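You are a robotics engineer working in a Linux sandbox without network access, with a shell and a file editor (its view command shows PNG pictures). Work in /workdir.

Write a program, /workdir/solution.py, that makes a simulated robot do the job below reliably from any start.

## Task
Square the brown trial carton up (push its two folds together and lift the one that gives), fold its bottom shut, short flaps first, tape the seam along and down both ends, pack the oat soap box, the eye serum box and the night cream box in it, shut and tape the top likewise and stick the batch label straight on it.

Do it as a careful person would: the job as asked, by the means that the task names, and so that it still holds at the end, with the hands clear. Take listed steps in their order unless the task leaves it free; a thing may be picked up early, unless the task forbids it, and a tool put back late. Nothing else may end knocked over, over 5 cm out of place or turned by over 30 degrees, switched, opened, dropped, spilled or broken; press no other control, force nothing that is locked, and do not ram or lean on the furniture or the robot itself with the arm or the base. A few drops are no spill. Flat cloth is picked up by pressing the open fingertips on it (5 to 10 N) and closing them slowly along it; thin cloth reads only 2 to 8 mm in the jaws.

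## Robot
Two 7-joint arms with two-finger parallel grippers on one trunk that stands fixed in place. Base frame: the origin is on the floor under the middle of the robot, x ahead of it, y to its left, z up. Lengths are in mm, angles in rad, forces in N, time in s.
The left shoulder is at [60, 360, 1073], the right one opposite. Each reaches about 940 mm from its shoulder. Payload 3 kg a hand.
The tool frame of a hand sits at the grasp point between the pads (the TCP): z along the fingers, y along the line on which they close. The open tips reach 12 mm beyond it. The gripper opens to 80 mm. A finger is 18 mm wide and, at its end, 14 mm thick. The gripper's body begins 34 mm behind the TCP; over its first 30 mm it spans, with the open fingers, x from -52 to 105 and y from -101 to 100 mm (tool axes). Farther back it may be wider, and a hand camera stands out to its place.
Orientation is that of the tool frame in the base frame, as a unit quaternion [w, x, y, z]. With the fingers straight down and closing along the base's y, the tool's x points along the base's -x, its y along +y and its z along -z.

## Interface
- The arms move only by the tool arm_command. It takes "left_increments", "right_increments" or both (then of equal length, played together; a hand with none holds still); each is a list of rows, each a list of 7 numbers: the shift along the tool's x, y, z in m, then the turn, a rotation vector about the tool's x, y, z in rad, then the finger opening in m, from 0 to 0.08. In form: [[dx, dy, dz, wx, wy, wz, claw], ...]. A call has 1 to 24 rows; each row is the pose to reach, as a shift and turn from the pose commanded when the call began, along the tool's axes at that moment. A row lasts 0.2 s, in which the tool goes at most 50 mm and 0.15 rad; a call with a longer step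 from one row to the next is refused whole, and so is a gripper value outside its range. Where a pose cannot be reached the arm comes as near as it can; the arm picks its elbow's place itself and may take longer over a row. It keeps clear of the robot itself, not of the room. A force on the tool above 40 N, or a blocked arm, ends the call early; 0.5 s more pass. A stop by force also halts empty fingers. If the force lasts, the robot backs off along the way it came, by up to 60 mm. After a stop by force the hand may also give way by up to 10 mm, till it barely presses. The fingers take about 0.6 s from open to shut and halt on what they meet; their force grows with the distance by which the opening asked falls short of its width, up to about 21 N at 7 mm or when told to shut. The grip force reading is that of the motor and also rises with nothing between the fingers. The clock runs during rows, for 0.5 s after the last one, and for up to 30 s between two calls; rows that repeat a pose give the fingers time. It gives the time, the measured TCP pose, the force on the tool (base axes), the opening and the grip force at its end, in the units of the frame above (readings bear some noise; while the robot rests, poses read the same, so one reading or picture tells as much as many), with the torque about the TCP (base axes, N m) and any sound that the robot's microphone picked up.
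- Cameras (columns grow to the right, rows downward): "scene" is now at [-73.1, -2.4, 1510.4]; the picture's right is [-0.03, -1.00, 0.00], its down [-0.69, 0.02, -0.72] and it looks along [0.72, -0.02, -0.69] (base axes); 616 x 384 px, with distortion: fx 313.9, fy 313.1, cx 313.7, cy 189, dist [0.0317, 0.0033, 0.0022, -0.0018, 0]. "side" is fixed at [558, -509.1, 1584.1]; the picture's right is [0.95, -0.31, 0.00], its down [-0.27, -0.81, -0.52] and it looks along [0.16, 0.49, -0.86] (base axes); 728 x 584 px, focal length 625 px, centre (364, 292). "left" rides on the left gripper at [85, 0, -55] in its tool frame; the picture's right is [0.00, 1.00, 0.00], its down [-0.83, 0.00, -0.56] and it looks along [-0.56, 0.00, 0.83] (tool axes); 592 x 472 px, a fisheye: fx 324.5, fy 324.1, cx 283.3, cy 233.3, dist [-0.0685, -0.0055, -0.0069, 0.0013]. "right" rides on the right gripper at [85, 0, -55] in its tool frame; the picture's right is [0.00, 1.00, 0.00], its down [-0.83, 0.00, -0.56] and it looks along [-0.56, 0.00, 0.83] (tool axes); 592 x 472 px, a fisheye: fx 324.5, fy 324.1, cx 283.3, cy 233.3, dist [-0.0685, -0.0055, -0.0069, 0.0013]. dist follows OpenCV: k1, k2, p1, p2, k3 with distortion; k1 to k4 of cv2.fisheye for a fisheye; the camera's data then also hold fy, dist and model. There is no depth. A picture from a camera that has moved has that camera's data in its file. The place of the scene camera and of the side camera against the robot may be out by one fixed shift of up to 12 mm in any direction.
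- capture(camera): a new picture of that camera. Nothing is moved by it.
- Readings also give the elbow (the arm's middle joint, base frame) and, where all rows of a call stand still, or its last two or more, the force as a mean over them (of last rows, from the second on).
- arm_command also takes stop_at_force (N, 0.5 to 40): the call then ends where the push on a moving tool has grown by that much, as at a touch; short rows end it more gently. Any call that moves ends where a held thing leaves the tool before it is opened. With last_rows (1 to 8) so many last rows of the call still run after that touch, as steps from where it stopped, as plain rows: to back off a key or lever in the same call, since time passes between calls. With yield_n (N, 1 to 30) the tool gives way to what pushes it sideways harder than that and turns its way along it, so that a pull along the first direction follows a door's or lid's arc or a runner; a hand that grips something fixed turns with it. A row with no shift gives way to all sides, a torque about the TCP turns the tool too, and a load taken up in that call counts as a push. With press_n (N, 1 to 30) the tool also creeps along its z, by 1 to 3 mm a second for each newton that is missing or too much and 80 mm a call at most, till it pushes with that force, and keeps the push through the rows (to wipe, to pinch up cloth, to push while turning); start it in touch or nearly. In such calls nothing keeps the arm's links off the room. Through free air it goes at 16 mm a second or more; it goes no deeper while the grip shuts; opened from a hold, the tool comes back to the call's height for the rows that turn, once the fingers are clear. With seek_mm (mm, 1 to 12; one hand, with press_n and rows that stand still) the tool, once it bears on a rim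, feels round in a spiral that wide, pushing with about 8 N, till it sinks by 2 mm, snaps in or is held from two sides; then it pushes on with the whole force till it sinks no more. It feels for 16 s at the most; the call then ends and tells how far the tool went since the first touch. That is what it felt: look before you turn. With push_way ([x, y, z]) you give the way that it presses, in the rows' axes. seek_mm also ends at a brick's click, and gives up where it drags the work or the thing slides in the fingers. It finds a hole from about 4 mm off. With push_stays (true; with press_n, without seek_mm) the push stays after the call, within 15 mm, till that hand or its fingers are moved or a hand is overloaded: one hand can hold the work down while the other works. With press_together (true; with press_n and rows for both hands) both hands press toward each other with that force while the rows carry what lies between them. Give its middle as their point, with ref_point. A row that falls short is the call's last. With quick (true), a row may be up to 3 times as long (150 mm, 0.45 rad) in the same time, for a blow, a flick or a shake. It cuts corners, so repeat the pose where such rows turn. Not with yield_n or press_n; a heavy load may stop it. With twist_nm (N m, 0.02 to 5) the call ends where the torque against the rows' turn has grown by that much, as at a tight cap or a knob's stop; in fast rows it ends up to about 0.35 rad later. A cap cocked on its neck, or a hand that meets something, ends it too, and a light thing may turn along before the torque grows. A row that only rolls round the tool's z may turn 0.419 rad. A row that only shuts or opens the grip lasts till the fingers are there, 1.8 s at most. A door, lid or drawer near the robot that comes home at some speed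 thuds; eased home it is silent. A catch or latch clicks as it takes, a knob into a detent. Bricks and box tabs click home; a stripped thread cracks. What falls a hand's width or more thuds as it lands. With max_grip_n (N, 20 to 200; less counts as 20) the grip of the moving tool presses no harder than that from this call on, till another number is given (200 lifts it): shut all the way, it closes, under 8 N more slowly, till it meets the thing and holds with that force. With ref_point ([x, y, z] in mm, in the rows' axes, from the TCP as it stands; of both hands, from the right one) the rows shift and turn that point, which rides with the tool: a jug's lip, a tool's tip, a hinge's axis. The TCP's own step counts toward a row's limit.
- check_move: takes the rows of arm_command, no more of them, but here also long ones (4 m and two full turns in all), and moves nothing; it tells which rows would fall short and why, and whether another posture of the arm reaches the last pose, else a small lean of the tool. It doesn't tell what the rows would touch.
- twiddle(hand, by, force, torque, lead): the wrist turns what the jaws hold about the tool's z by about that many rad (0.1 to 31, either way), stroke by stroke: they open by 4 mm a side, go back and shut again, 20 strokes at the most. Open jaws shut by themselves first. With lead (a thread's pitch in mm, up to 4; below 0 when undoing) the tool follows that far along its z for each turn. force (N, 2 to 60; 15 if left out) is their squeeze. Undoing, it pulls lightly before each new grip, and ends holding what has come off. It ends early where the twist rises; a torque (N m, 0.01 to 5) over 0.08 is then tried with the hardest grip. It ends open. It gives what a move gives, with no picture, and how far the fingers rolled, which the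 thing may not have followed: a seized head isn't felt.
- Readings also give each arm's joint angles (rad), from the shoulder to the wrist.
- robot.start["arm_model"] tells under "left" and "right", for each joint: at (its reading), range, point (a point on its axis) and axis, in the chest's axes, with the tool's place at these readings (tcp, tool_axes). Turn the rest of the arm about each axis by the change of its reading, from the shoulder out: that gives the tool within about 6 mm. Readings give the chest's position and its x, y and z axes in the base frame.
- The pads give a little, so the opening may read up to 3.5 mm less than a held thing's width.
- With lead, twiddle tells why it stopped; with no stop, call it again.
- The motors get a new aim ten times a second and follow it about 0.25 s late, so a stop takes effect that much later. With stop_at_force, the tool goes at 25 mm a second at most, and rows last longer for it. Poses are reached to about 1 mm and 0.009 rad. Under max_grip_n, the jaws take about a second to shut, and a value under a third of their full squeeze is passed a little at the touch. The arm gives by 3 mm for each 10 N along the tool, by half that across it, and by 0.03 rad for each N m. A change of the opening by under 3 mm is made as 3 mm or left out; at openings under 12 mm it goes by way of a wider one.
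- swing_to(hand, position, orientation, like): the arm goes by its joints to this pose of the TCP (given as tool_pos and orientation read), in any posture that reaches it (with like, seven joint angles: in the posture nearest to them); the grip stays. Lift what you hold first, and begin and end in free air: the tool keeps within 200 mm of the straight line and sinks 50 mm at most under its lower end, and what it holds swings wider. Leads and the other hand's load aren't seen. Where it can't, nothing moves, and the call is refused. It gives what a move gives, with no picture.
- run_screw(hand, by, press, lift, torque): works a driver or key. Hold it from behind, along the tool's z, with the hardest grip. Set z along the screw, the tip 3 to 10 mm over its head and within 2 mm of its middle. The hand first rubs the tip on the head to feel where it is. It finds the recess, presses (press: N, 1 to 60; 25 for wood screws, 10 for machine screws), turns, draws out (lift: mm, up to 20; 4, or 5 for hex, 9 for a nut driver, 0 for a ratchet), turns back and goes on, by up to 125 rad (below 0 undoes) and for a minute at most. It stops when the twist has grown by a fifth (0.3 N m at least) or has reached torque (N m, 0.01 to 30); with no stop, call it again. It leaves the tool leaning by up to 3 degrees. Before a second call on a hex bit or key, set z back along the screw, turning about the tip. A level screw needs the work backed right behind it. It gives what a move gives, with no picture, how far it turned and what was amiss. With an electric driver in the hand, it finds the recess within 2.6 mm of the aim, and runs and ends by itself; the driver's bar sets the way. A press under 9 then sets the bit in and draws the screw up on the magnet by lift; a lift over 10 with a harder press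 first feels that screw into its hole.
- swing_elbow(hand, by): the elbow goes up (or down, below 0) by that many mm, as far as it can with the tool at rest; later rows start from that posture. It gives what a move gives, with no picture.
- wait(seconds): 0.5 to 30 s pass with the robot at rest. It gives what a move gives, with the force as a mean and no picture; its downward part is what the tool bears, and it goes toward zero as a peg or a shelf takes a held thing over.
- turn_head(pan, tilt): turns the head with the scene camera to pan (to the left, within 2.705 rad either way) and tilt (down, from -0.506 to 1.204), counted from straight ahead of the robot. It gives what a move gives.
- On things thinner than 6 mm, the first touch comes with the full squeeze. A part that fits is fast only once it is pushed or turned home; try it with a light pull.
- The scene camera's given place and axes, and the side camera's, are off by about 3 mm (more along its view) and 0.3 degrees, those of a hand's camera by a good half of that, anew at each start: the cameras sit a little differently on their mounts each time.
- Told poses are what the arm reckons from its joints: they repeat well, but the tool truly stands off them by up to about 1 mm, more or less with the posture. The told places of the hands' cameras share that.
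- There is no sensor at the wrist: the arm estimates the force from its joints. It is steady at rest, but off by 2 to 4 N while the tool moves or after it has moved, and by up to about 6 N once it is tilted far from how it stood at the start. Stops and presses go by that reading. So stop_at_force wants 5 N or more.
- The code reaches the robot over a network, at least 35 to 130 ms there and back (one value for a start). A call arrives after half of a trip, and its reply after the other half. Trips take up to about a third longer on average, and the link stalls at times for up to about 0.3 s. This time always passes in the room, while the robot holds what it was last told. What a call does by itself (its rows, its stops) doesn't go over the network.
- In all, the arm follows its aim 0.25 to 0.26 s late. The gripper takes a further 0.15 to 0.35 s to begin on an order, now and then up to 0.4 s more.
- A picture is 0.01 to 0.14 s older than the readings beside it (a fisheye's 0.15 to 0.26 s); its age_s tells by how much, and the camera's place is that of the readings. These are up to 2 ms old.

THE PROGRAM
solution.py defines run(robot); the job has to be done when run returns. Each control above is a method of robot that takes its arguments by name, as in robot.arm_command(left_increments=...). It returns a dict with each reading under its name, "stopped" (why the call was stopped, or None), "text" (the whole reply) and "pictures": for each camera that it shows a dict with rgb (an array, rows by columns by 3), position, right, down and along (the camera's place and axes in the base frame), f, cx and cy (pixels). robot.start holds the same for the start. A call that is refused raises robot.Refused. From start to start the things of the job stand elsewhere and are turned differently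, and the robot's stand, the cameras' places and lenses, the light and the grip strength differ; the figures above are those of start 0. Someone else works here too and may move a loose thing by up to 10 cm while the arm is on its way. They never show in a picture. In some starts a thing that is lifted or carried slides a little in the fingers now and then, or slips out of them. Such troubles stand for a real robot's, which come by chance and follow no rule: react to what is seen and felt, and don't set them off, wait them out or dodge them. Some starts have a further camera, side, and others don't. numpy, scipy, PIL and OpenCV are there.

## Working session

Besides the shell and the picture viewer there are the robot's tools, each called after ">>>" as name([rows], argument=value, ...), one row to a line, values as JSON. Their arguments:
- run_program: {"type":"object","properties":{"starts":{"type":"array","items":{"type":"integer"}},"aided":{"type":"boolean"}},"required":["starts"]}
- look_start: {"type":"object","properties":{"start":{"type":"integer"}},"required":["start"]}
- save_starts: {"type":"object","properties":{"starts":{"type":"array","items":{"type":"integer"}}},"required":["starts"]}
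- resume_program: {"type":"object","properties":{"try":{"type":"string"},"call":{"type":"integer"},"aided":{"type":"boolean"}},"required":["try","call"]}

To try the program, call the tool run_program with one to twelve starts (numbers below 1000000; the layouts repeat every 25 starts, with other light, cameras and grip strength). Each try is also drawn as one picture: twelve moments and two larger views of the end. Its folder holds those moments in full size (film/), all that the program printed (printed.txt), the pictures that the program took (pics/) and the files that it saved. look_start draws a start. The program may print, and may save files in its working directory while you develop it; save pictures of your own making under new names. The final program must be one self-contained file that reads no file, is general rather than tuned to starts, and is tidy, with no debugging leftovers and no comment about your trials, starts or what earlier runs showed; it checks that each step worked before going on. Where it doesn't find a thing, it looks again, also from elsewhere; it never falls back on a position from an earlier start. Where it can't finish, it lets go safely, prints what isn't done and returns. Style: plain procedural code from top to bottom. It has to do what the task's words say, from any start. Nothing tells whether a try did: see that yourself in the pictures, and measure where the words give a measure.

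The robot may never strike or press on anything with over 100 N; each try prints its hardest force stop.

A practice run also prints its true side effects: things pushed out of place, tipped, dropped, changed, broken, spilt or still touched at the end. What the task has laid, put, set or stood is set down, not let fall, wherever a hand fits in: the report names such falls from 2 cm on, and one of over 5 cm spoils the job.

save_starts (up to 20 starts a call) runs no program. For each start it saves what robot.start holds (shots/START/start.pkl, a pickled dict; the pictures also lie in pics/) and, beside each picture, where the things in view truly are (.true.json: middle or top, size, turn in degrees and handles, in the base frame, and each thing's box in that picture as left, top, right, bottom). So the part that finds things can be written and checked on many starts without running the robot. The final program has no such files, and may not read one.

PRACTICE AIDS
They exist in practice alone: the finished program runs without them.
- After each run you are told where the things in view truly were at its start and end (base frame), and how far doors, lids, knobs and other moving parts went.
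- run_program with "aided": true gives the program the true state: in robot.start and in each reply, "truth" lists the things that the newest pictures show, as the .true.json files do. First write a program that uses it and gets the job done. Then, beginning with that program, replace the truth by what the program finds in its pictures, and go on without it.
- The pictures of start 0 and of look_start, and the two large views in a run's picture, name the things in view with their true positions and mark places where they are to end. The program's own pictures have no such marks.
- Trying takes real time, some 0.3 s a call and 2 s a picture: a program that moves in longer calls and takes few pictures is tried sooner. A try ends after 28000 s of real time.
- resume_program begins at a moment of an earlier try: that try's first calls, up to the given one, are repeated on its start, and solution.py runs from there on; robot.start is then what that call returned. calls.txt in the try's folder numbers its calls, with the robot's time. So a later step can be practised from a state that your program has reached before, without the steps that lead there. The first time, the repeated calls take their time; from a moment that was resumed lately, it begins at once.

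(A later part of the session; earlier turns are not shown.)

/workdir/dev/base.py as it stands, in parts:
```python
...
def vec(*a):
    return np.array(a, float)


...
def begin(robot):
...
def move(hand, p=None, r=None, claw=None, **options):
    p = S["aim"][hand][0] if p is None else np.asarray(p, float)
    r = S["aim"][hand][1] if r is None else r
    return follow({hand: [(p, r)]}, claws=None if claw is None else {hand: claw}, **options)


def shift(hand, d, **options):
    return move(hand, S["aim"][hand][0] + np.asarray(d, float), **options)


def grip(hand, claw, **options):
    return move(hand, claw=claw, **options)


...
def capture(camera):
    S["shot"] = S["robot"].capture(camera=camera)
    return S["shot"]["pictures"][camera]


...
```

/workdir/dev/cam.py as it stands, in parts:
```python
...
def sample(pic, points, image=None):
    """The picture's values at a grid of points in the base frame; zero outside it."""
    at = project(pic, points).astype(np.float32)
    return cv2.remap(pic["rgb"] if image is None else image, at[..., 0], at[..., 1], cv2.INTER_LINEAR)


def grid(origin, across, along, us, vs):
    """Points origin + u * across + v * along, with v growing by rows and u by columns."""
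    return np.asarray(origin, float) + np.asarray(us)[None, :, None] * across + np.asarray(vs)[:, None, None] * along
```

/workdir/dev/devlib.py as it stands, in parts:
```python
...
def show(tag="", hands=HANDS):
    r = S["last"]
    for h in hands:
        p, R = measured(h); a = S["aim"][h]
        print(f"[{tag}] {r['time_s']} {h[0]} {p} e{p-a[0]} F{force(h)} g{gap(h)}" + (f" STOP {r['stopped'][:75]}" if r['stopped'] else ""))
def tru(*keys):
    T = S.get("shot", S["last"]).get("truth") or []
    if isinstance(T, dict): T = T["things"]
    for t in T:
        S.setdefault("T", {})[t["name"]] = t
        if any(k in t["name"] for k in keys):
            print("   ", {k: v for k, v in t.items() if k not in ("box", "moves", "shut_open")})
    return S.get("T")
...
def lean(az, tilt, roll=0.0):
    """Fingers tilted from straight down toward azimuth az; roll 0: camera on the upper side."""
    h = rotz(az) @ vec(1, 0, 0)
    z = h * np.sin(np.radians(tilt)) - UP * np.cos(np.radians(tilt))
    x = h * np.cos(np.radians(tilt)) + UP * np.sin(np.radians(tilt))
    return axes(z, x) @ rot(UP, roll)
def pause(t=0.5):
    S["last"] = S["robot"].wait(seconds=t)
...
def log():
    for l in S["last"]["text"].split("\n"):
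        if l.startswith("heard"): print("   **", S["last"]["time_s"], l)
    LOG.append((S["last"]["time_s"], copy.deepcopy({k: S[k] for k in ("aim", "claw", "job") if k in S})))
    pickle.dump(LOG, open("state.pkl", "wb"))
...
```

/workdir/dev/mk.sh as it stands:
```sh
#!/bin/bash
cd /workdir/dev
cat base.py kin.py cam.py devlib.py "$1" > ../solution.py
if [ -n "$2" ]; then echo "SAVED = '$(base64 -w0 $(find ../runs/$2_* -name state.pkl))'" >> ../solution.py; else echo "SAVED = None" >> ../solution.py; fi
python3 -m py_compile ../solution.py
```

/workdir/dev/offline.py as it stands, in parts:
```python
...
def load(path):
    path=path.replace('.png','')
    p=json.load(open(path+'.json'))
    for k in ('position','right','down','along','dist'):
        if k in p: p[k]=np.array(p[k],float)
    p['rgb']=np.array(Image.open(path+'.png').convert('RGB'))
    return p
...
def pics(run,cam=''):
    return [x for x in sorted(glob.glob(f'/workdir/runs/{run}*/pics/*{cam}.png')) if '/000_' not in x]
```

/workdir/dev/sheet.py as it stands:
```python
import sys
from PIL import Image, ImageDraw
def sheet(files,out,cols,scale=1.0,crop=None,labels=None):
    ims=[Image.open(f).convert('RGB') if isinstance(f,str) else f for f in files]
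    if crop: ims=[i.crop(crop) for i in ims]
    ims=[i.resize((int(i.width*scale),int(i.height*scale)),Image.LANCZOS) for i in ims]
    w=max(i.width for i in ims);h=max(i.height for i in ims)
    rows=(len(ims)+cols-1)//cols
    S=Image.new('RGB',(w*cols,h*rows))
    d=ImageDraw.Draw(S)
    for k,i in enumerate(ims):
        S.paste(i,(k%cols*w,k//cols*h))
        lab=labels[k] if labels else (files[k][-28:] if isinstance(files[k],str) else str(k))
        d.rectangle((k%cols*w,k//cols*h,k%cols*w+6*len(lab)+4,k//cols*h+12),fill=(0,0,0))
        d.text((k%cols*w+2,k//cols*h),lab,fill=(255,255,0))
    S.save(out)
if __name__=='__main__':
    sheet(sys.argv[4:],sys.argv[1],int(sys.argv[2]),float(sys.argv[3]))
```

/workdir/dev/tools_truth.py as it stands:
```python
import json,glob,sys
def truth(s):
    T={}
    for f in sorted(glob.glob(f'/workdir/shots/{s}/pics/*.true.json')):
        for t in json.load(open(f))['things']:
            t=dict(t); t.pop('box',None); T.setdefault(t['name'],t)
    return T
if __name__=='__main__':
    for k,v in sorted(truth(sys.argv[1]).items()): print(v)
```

View /tmp/a.png

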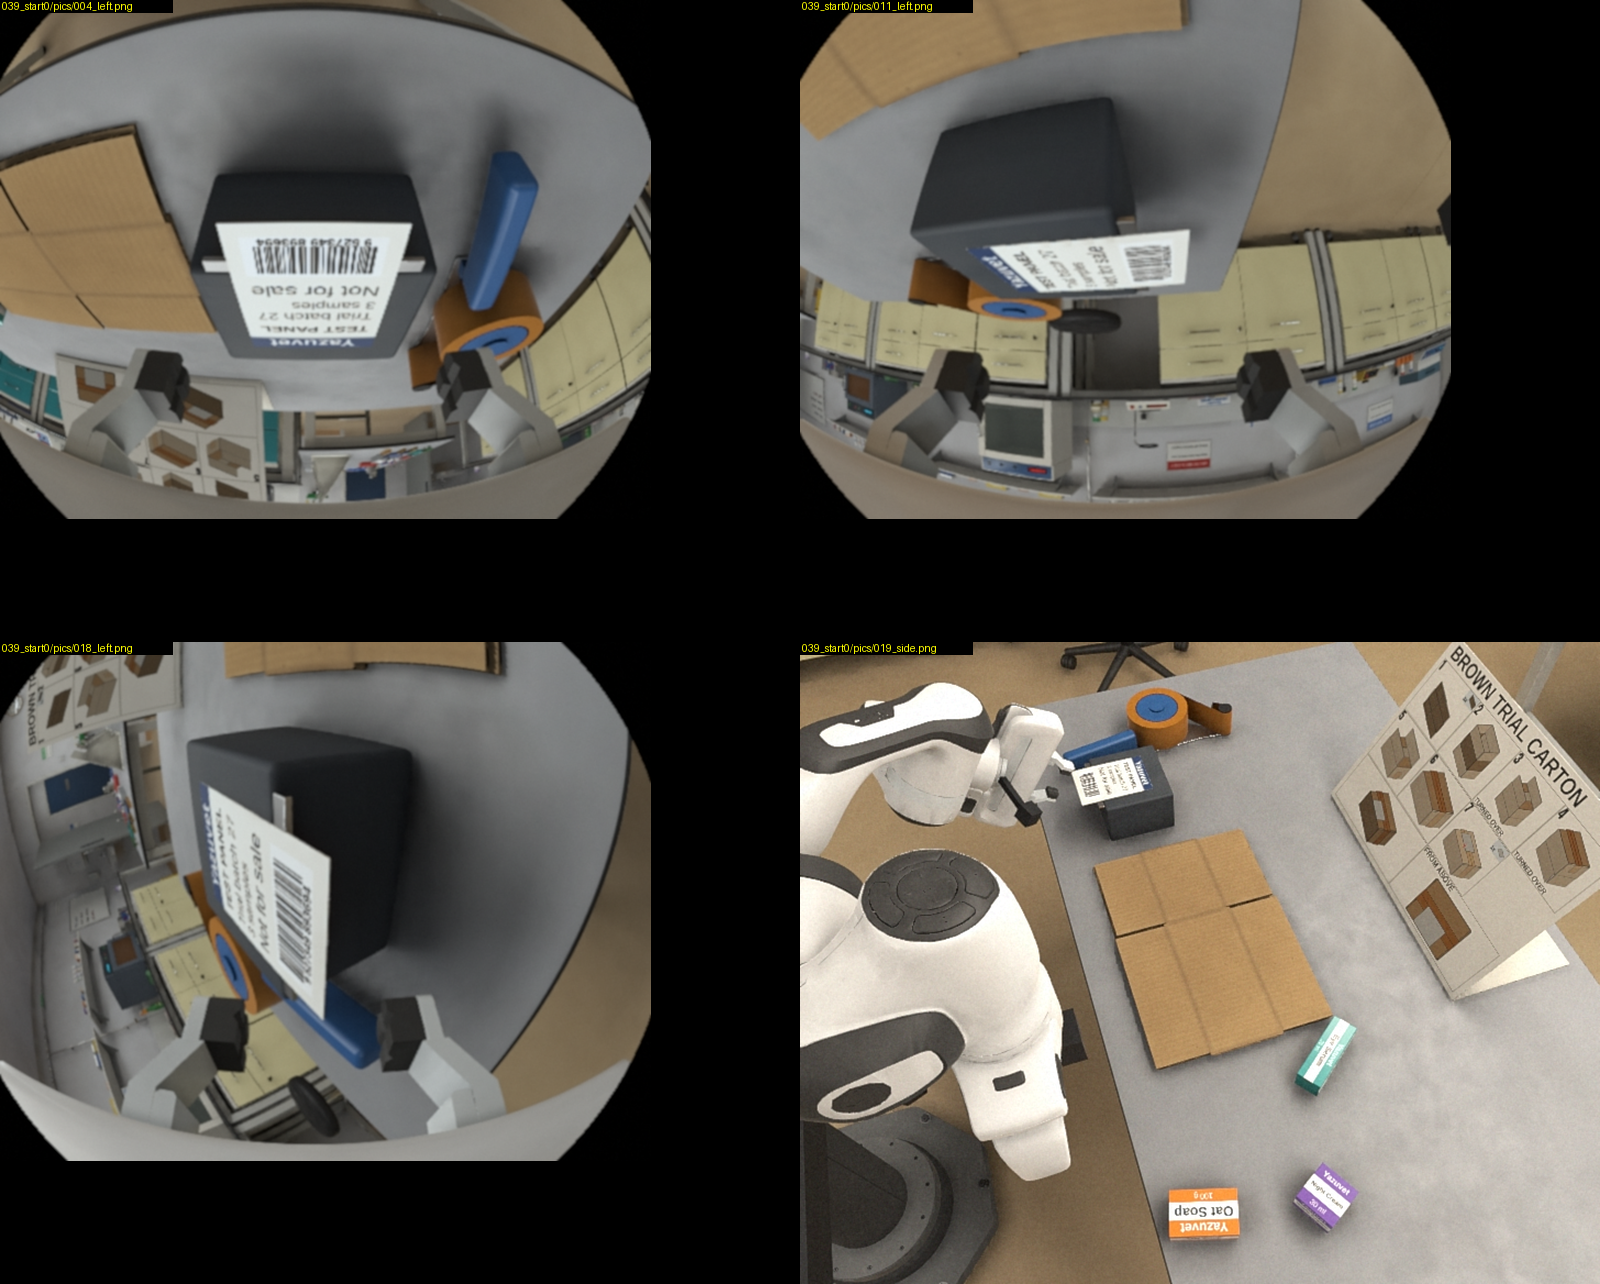

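```bash
cd /workdir/dev; cat > e12.py <<'E'
def run(robot):
    begin(robot)
    R = lean(0, 55, 90)
    def see(tag):
        show(tag, ["left"]); pause(); capture("left"); tru("label")
    move("left", [612, 315, 811], R, claw=24, step=8); move("left", [622, 315, 805], R, step=4); see("at")
    grip("left", 0); see("shut")
    for d in ([-3, 0, 8], [-3, 0, 15], [-5, 0, 25], [-5, 0, 30], [0, 0, 60]):
        shift("left", d, step=4); see("up")
    capture("side")
E
./mk.sh e12.py 039
```

```text
(no output)
```

>>> resume_program(try="039_start0", call=14, aided=true)

```text
start 0: the program ran to its end; ended at 47 s after 23 calls; force stops 0; side effects: tc label is still touched; picture: runs/040_start0/film.png
truly, at the start (base frame, mm): brown trial carton middle [735.0, 105.0, 732.0], turned -90.0 degrees; oat soap box middle [609.0, -346.0, 745.0], turned 164.0 degrees; brown trial carton inside top [690.0, 105.0, 808.0], turned -90.0 degrees; eye serum box middle [826.0, -206.0, 747.0], turned -142.0 degrees; night cream box middle [751.0, -374.0, 750.0], turned -60.0 degrees; batch label middle [675.0, 315.0, 805.0], turned -90.0 degrees; label feeder middle [701.0, 315.0, 767.0], turned -90.0 degrees; brown trial carton left bottom flap middle [650.0, 140.0, 738.0], turned to 0.0 degrees (shut 90.0, open 0.0); brown trial carton left wall middle [735.0, 140.0, 738.0], turned to 2.0 degrees (shut 90.0, open 0.0); brown trial carton front bottom flap middle [646.0, 105.0, 732.0], turned to 0.0 degrees (shut 90.0, open 0.0); blue tape gun middle [764.0, 469.0, 759.0], turned 10.0 degrees; brown trial carton left top flap middle [820.0, 140.0, 738.0], turned to 0.0 degrees (shut 90.0, open 0.0); brown trial carton right bottom flap middle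 [650.0, -80.0, 734.0], turned to -0.0 degrees (shut 90.0, open 0.0); brown trial carton back bottom flap middle [646.0, -45.0, 741.0], turned to 0.0 degrees (shut 90.0, open 0.0); brown trial carton front top flap middle [824.0, 105.0, 732.0], turned to 0.0 degrees (shut 90.0, open 0.0); brown trial carton right wall middle [735.0, -80.0, 734.0], turned to 2.0 degrees (shut 90.0, open 0.0)
truly, at the end (base frame, mm): brown trial carton middle [735.0, 105.0, 732.0], turned -90.0 degrees; oat soap box middle [609.0, -346.0, 745.0], turned 164.0 degrees; brown trial carton inside top [690.0, 105.0, 808.0], turned -90.0 degrees; eye serum box middle [826.0, -206.0, 747.0], turned -142.0 degrees; night cream box middle [751.0, -374.0, 750.0], turned -60.0 degrees; batch label middle [645.0, 316.0, 905.0], turned -90.0 degrees; label feeder middle [701.0, 315.0, 767.0], turned -90.0 degrees; brown trial carton left bottom flap middle [650.0, 140.0, 738.0], turned to 0.0 degrees (shut 90.0, open 0.0); brown trial carton left wall middle [735.0, 140.0, 738.0], turned to 2.0 degrees (shut 90.0, open 0.0); brown trial carton front bottom flap middle [646.0, 105.0, 732.0], turned to 0.0 degrees (shut 90.0, open 0.0); blue tape gun middle [764.0, 469.0, 759.0], turned 10.0 degrees; brown trial carton left top flap middle [820.0, 140.0, 738.0], turned to 0.0 degrees (shut 90.0, open 0.0); brown trial carton right bottom flap middle [650.0, -80.0, 734.0], turned to -0.0 degrees (shut 90.0, open 0.0); brown trial carton back bottom flap middle [646.0, -45.0, 741.0], turned to 0.0 degrees (shut 90.0, open 0.0); brown trial carton front top flap middle [824.0, 105.0, 732.0], turned to 0.0 degrees (shut 90.0, open 0.0); brown trial carton right wall middle [735.0, -80.0, 734.0],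 turned to 2.0 degrees (shut 90.0, open 0.0)
truly, parts that move: brown trial carton left bottom flap turns from 90 (shut) to 0 (open) degrees: 0 at the start, 0 to 0 on the way, 0 at the end; brown trial carton left wall turns from 90 (shut) to 0 (open) degrees: 2 at the start, 2 to 2 on the way, 2 at the end; brown trial carton front bottom flap turns from 90 (shut) to 0 (open) degrees: 0 at the start, 0 to 0 on the way, 0 at the end; brown trial carton left top flap turns from 90 (shut) to 0 (open) degrees: 0 at the start, 0 to 0 on the way, 0 at the end; brown trial carton right bottom flap turns from 90 (shut) to 0 (open) degrees: -0 at the start, -0 to -0 on the way, -0 at the end; brown trial carton back bottom flap turns from 90 (shut) to 0 (open) degrees: 0 at the start, 0 to 0 on the way, 0 at the end; brown trial carton front top flap turns from 90 (shut) to 0 (open) degrees: 0 at the start, 0 to 0 on the way, 0 at the end; brown trial carton right wall turns from 90 (shut) to 0 (open) degrees: 2 at the start, 2 to 2 on the way, 2 at the end
.1 0. ] F[-1.2  2.1  2.3] g23.9
    {'name': 'batch label', 'centre': [675.0, 315.0, 805.0], 'size': [76.0, 114.0, 0.0], 'yaw': -90.0, 'tilt': 0, 'foot_top_z': [804.0, 806.0]}
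    {'name': 'label feeder', 'centre': [701.0, 315.0, 767.0], 'size': [120.0, 118.0, 75.0], 'yaw': -90.0, 'tilt': 0, 'foot_top_z': [730.0, 805.0]}
[shut] 30.0 l [622.7 315.1 809.9] e[0.7 0.1 4.9] F[ 2.3  1.4 13.6] g8.7
    {'name': 'batch label', 'centre': [675.0, 315.0, 807.0], 'size': [76.0, 114.0, 0.0], 'yaw': -90.0, 'tilt': 0, 'foot_top_z': [805.0, 808.0]}
    {'name': 'label feeder', 'centre': [701.0, 315.0, 767.0], 'size': [120.0, 118.0, 75.0], 'yaw': -90.0, 'tilt': 0, 'foot_top_z': [730.0, 805.0]}
[up] 32.4 l [623.  315.  815.7] e[4.  0.  2.7] F[9.8 2.3 9.2] g5.1
    {'name': 'batch label', 'centre': [675.0, 315.0, 810.0], 'size': [76.0, 114.0, 0.0], 'yaw': -90.0, 'tilt': 0, 'foot_top_z': [805.0, 816.0]}
    {'name': 'label feeder', 'centre': [701.0, 315.0, 767.0], 'size': [120.0, 118.0, 75.0], 'yaw': -90.0, 'tilt': 0, 'foot_top_z': [730.0, 805.0]}
[up] 34.9 l [615.8 315.1 826.5] e[-0.2  0.1 -1.5] F[-1.4  0.7  0.7] g0.4
    {'name': 'batch label', 'centre': [668.0, 316.0, 817.0], 'size': [76.0, 114.0, 0.0], 'yaw': -90.0, 'tilt': 2, 'foot_top_z': [805.0, 829.0]}
    {'name': 'label feeder', 'centre': [701.0, 315.0, 767.0], 'size': [120.0, 118.0, 75.0], 'yaw': -90.0, 'tilt': 0, 'foot_top_z': [730.0, 805.0]}
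[up] 38.0 l [611.6 314.8 853.1] e[ 0.6 -0.2  0.1] F[0.7 2.1 0.3] g0.4
    {'name': 'batch label', 'centre': [661.0, 315.0, 830.0], 'size': [76.0, 114.0, 0.0], 'yaw': -90.0, 'tilt': 26, 'foot_top_z': [805.0, 854.0]}
    {'name': 'label feeder', 'centre': [701.0, 315.0, 767.0], 'size': [120.0, 118.0, 75.0], 'yaw': -90.0, 'tilt': 0, 'foot_top_z': [730.0, 805.0]}
[up] 41.4 l [606.6 314.7 882.7] e[ 0.6 -0.3 -0.3] F[-0.1  1.5  0.4] g0.4
    {'name': 'batch label', 'centre': [646.0, 315.0, 844.0], 'size': [76.0, 114.0, 0.0], 'yaw': -90.0, 'tilt': 46, 'foot_top_z': [805.0, 884.0]}
    {'name': 'label feeder', 'centre': [701.0, 315.0, 767.0], 'size': [120.0, 118.0, 75.0], 'yaw': -90.0, 'tilt': 0, 'foot_top_z': [730.0, 805.0]}
[up] 46.1 l [605.6 315.1 943.1] e[-0.4  0.1  0.1] F[-1.   1.6  0.5] g0.4
    {'name': 'batch label', 'centre': [645.0, 316.0, 905.0], 'size': [76.0, 114.0, 0.0], 'yaw': -90.0, 'tilt': 47, 'foot_top_z': [865.0, 944.0]}
    {'name': 'label feeder', 'centre': [701.0, 315.0, 767.0], 'size': [120.0, 118.0, 75.0], 'yaw': -90.0, 'tilt': 0, 'foot_top_z': [730.0, 805.0]}
```

```bash
cd /workdir/dev; python3 - <<'E'
exec(open('offline.py').read())
f=pics('040'); print([x.split('/')[-1] for x in f])
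sheet(f[-8:-1],'/tmp/a.png',4,1.3,(80,150,430,472))
E
cat ../runs/040*/calls.txt | tail -5
```

```text
['023_left.png', '026_left.png', '030_left.png', '033_left.png', '037_left.png', '040_left.png', '044_left.png', '045_side.png']
33 42.5 s capture
34 46.1 s arm_command
35 47.2 s wait
36 47.3 s capture
37 47.4 s capture
```

View /tmp/a.png

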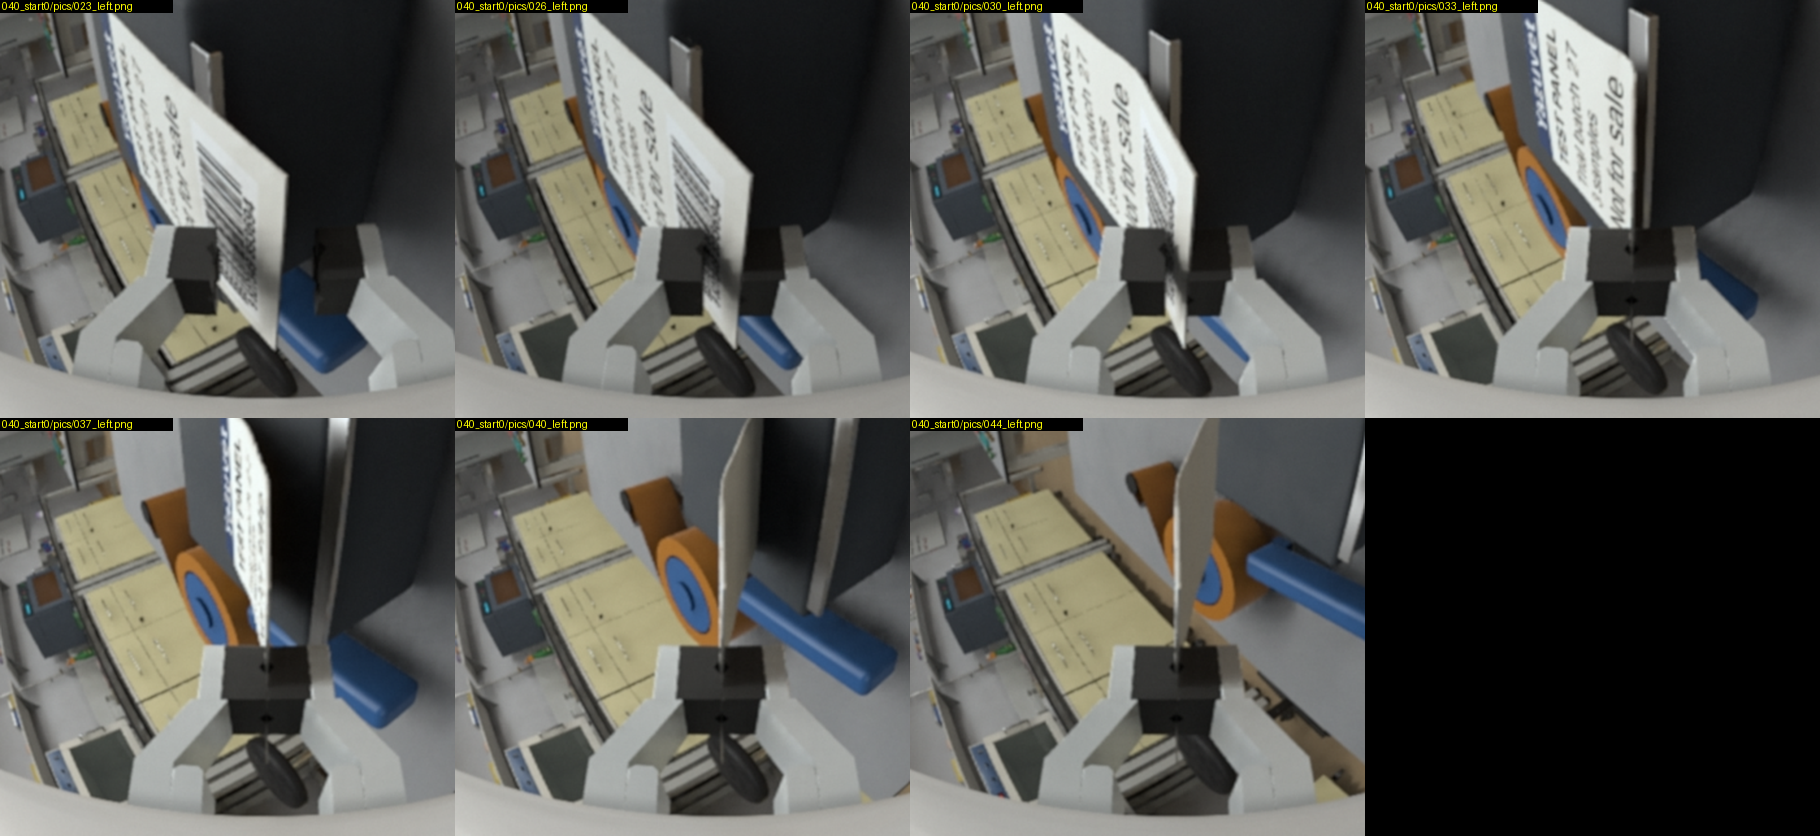

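```bash
cd /workdir/dev
python3 - <<'E'
exec(open('offline.py').read())
from tools_truth import truth
import matplotlib; matplotlib.use('Agg')
E
python3 - <<'E'
exec(open('/workdir/dev/offline.py').read())
from tools_truth import truth
im=Image.new('RGB',(1500,750),(255,255,255)); dr=ImageDraw.Draw(im)
for k,cam in enumerate(('scene','right')):
  casts=[]
  for s in range(30):
    p=load(f'/workdir/shots/{s}/pics/000_{cam}.png'); T=truth(s)
    dy=T['label feeder']['centre'][1]-315
    v=sample(p,grid(vec(0,0,730),vec(0,1,0),vec(1,0,0),np.arange(-400+dy,500+dy,3.),np.arange(600,900,3.))).reshape(-1,3).astype(float)
    v=v[v.min(1)>15]
    sat=1-v.min(1)/v.max(1); g=np.median(v[sat<np.percentile(sat,45)],0); casts.append(g)
    n=(v+1)/g
    a=np.log(n[:,0]/n[:,1]); b=np.log(n[:,1]/n[:,2])
    for x,y,c in list(zip(a,b,n))[::3]:
        dr.point((375+750*k+x*220,470-y*220),fill=tuple(int(min(255,t*150)) for t in c))
  print(cam,np.min(casts,0),np.max(casts,0), np.array([c/c[1] for c in casts]).min(0),np.array([c/c[1] for c in casts]).max(0))
  for t in np.arange(-1.5,2.1,0.5):
    dr.text((375+750*k+t*220,735),str(t),fill=0); dr.text((750*k+5,470-t*220),str(t),fill=0)
    dr.line((375+750*k+t*220,0,375+750*k+t*220,750),fill=(220,220,220)); dr.line((750*k,470-t*220,750*k+750,470-t*220),fill=(220,220,220))
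im.save('/tmp/a.png')
E
```

```text
scene [133. 131. 127.] [171. 164. 162.] [0.97 1.   0.95] [1.07 1.   1.04]
right [125. 122. 120.] [178. 175. 174.] [0.97 1.   0.95] [1.09 1.   1.05]Traceback (most recent call last):
  File "<stdin>", line 3, in <module>
ModuleNotFoundError: No module named 'matplotlib'
```

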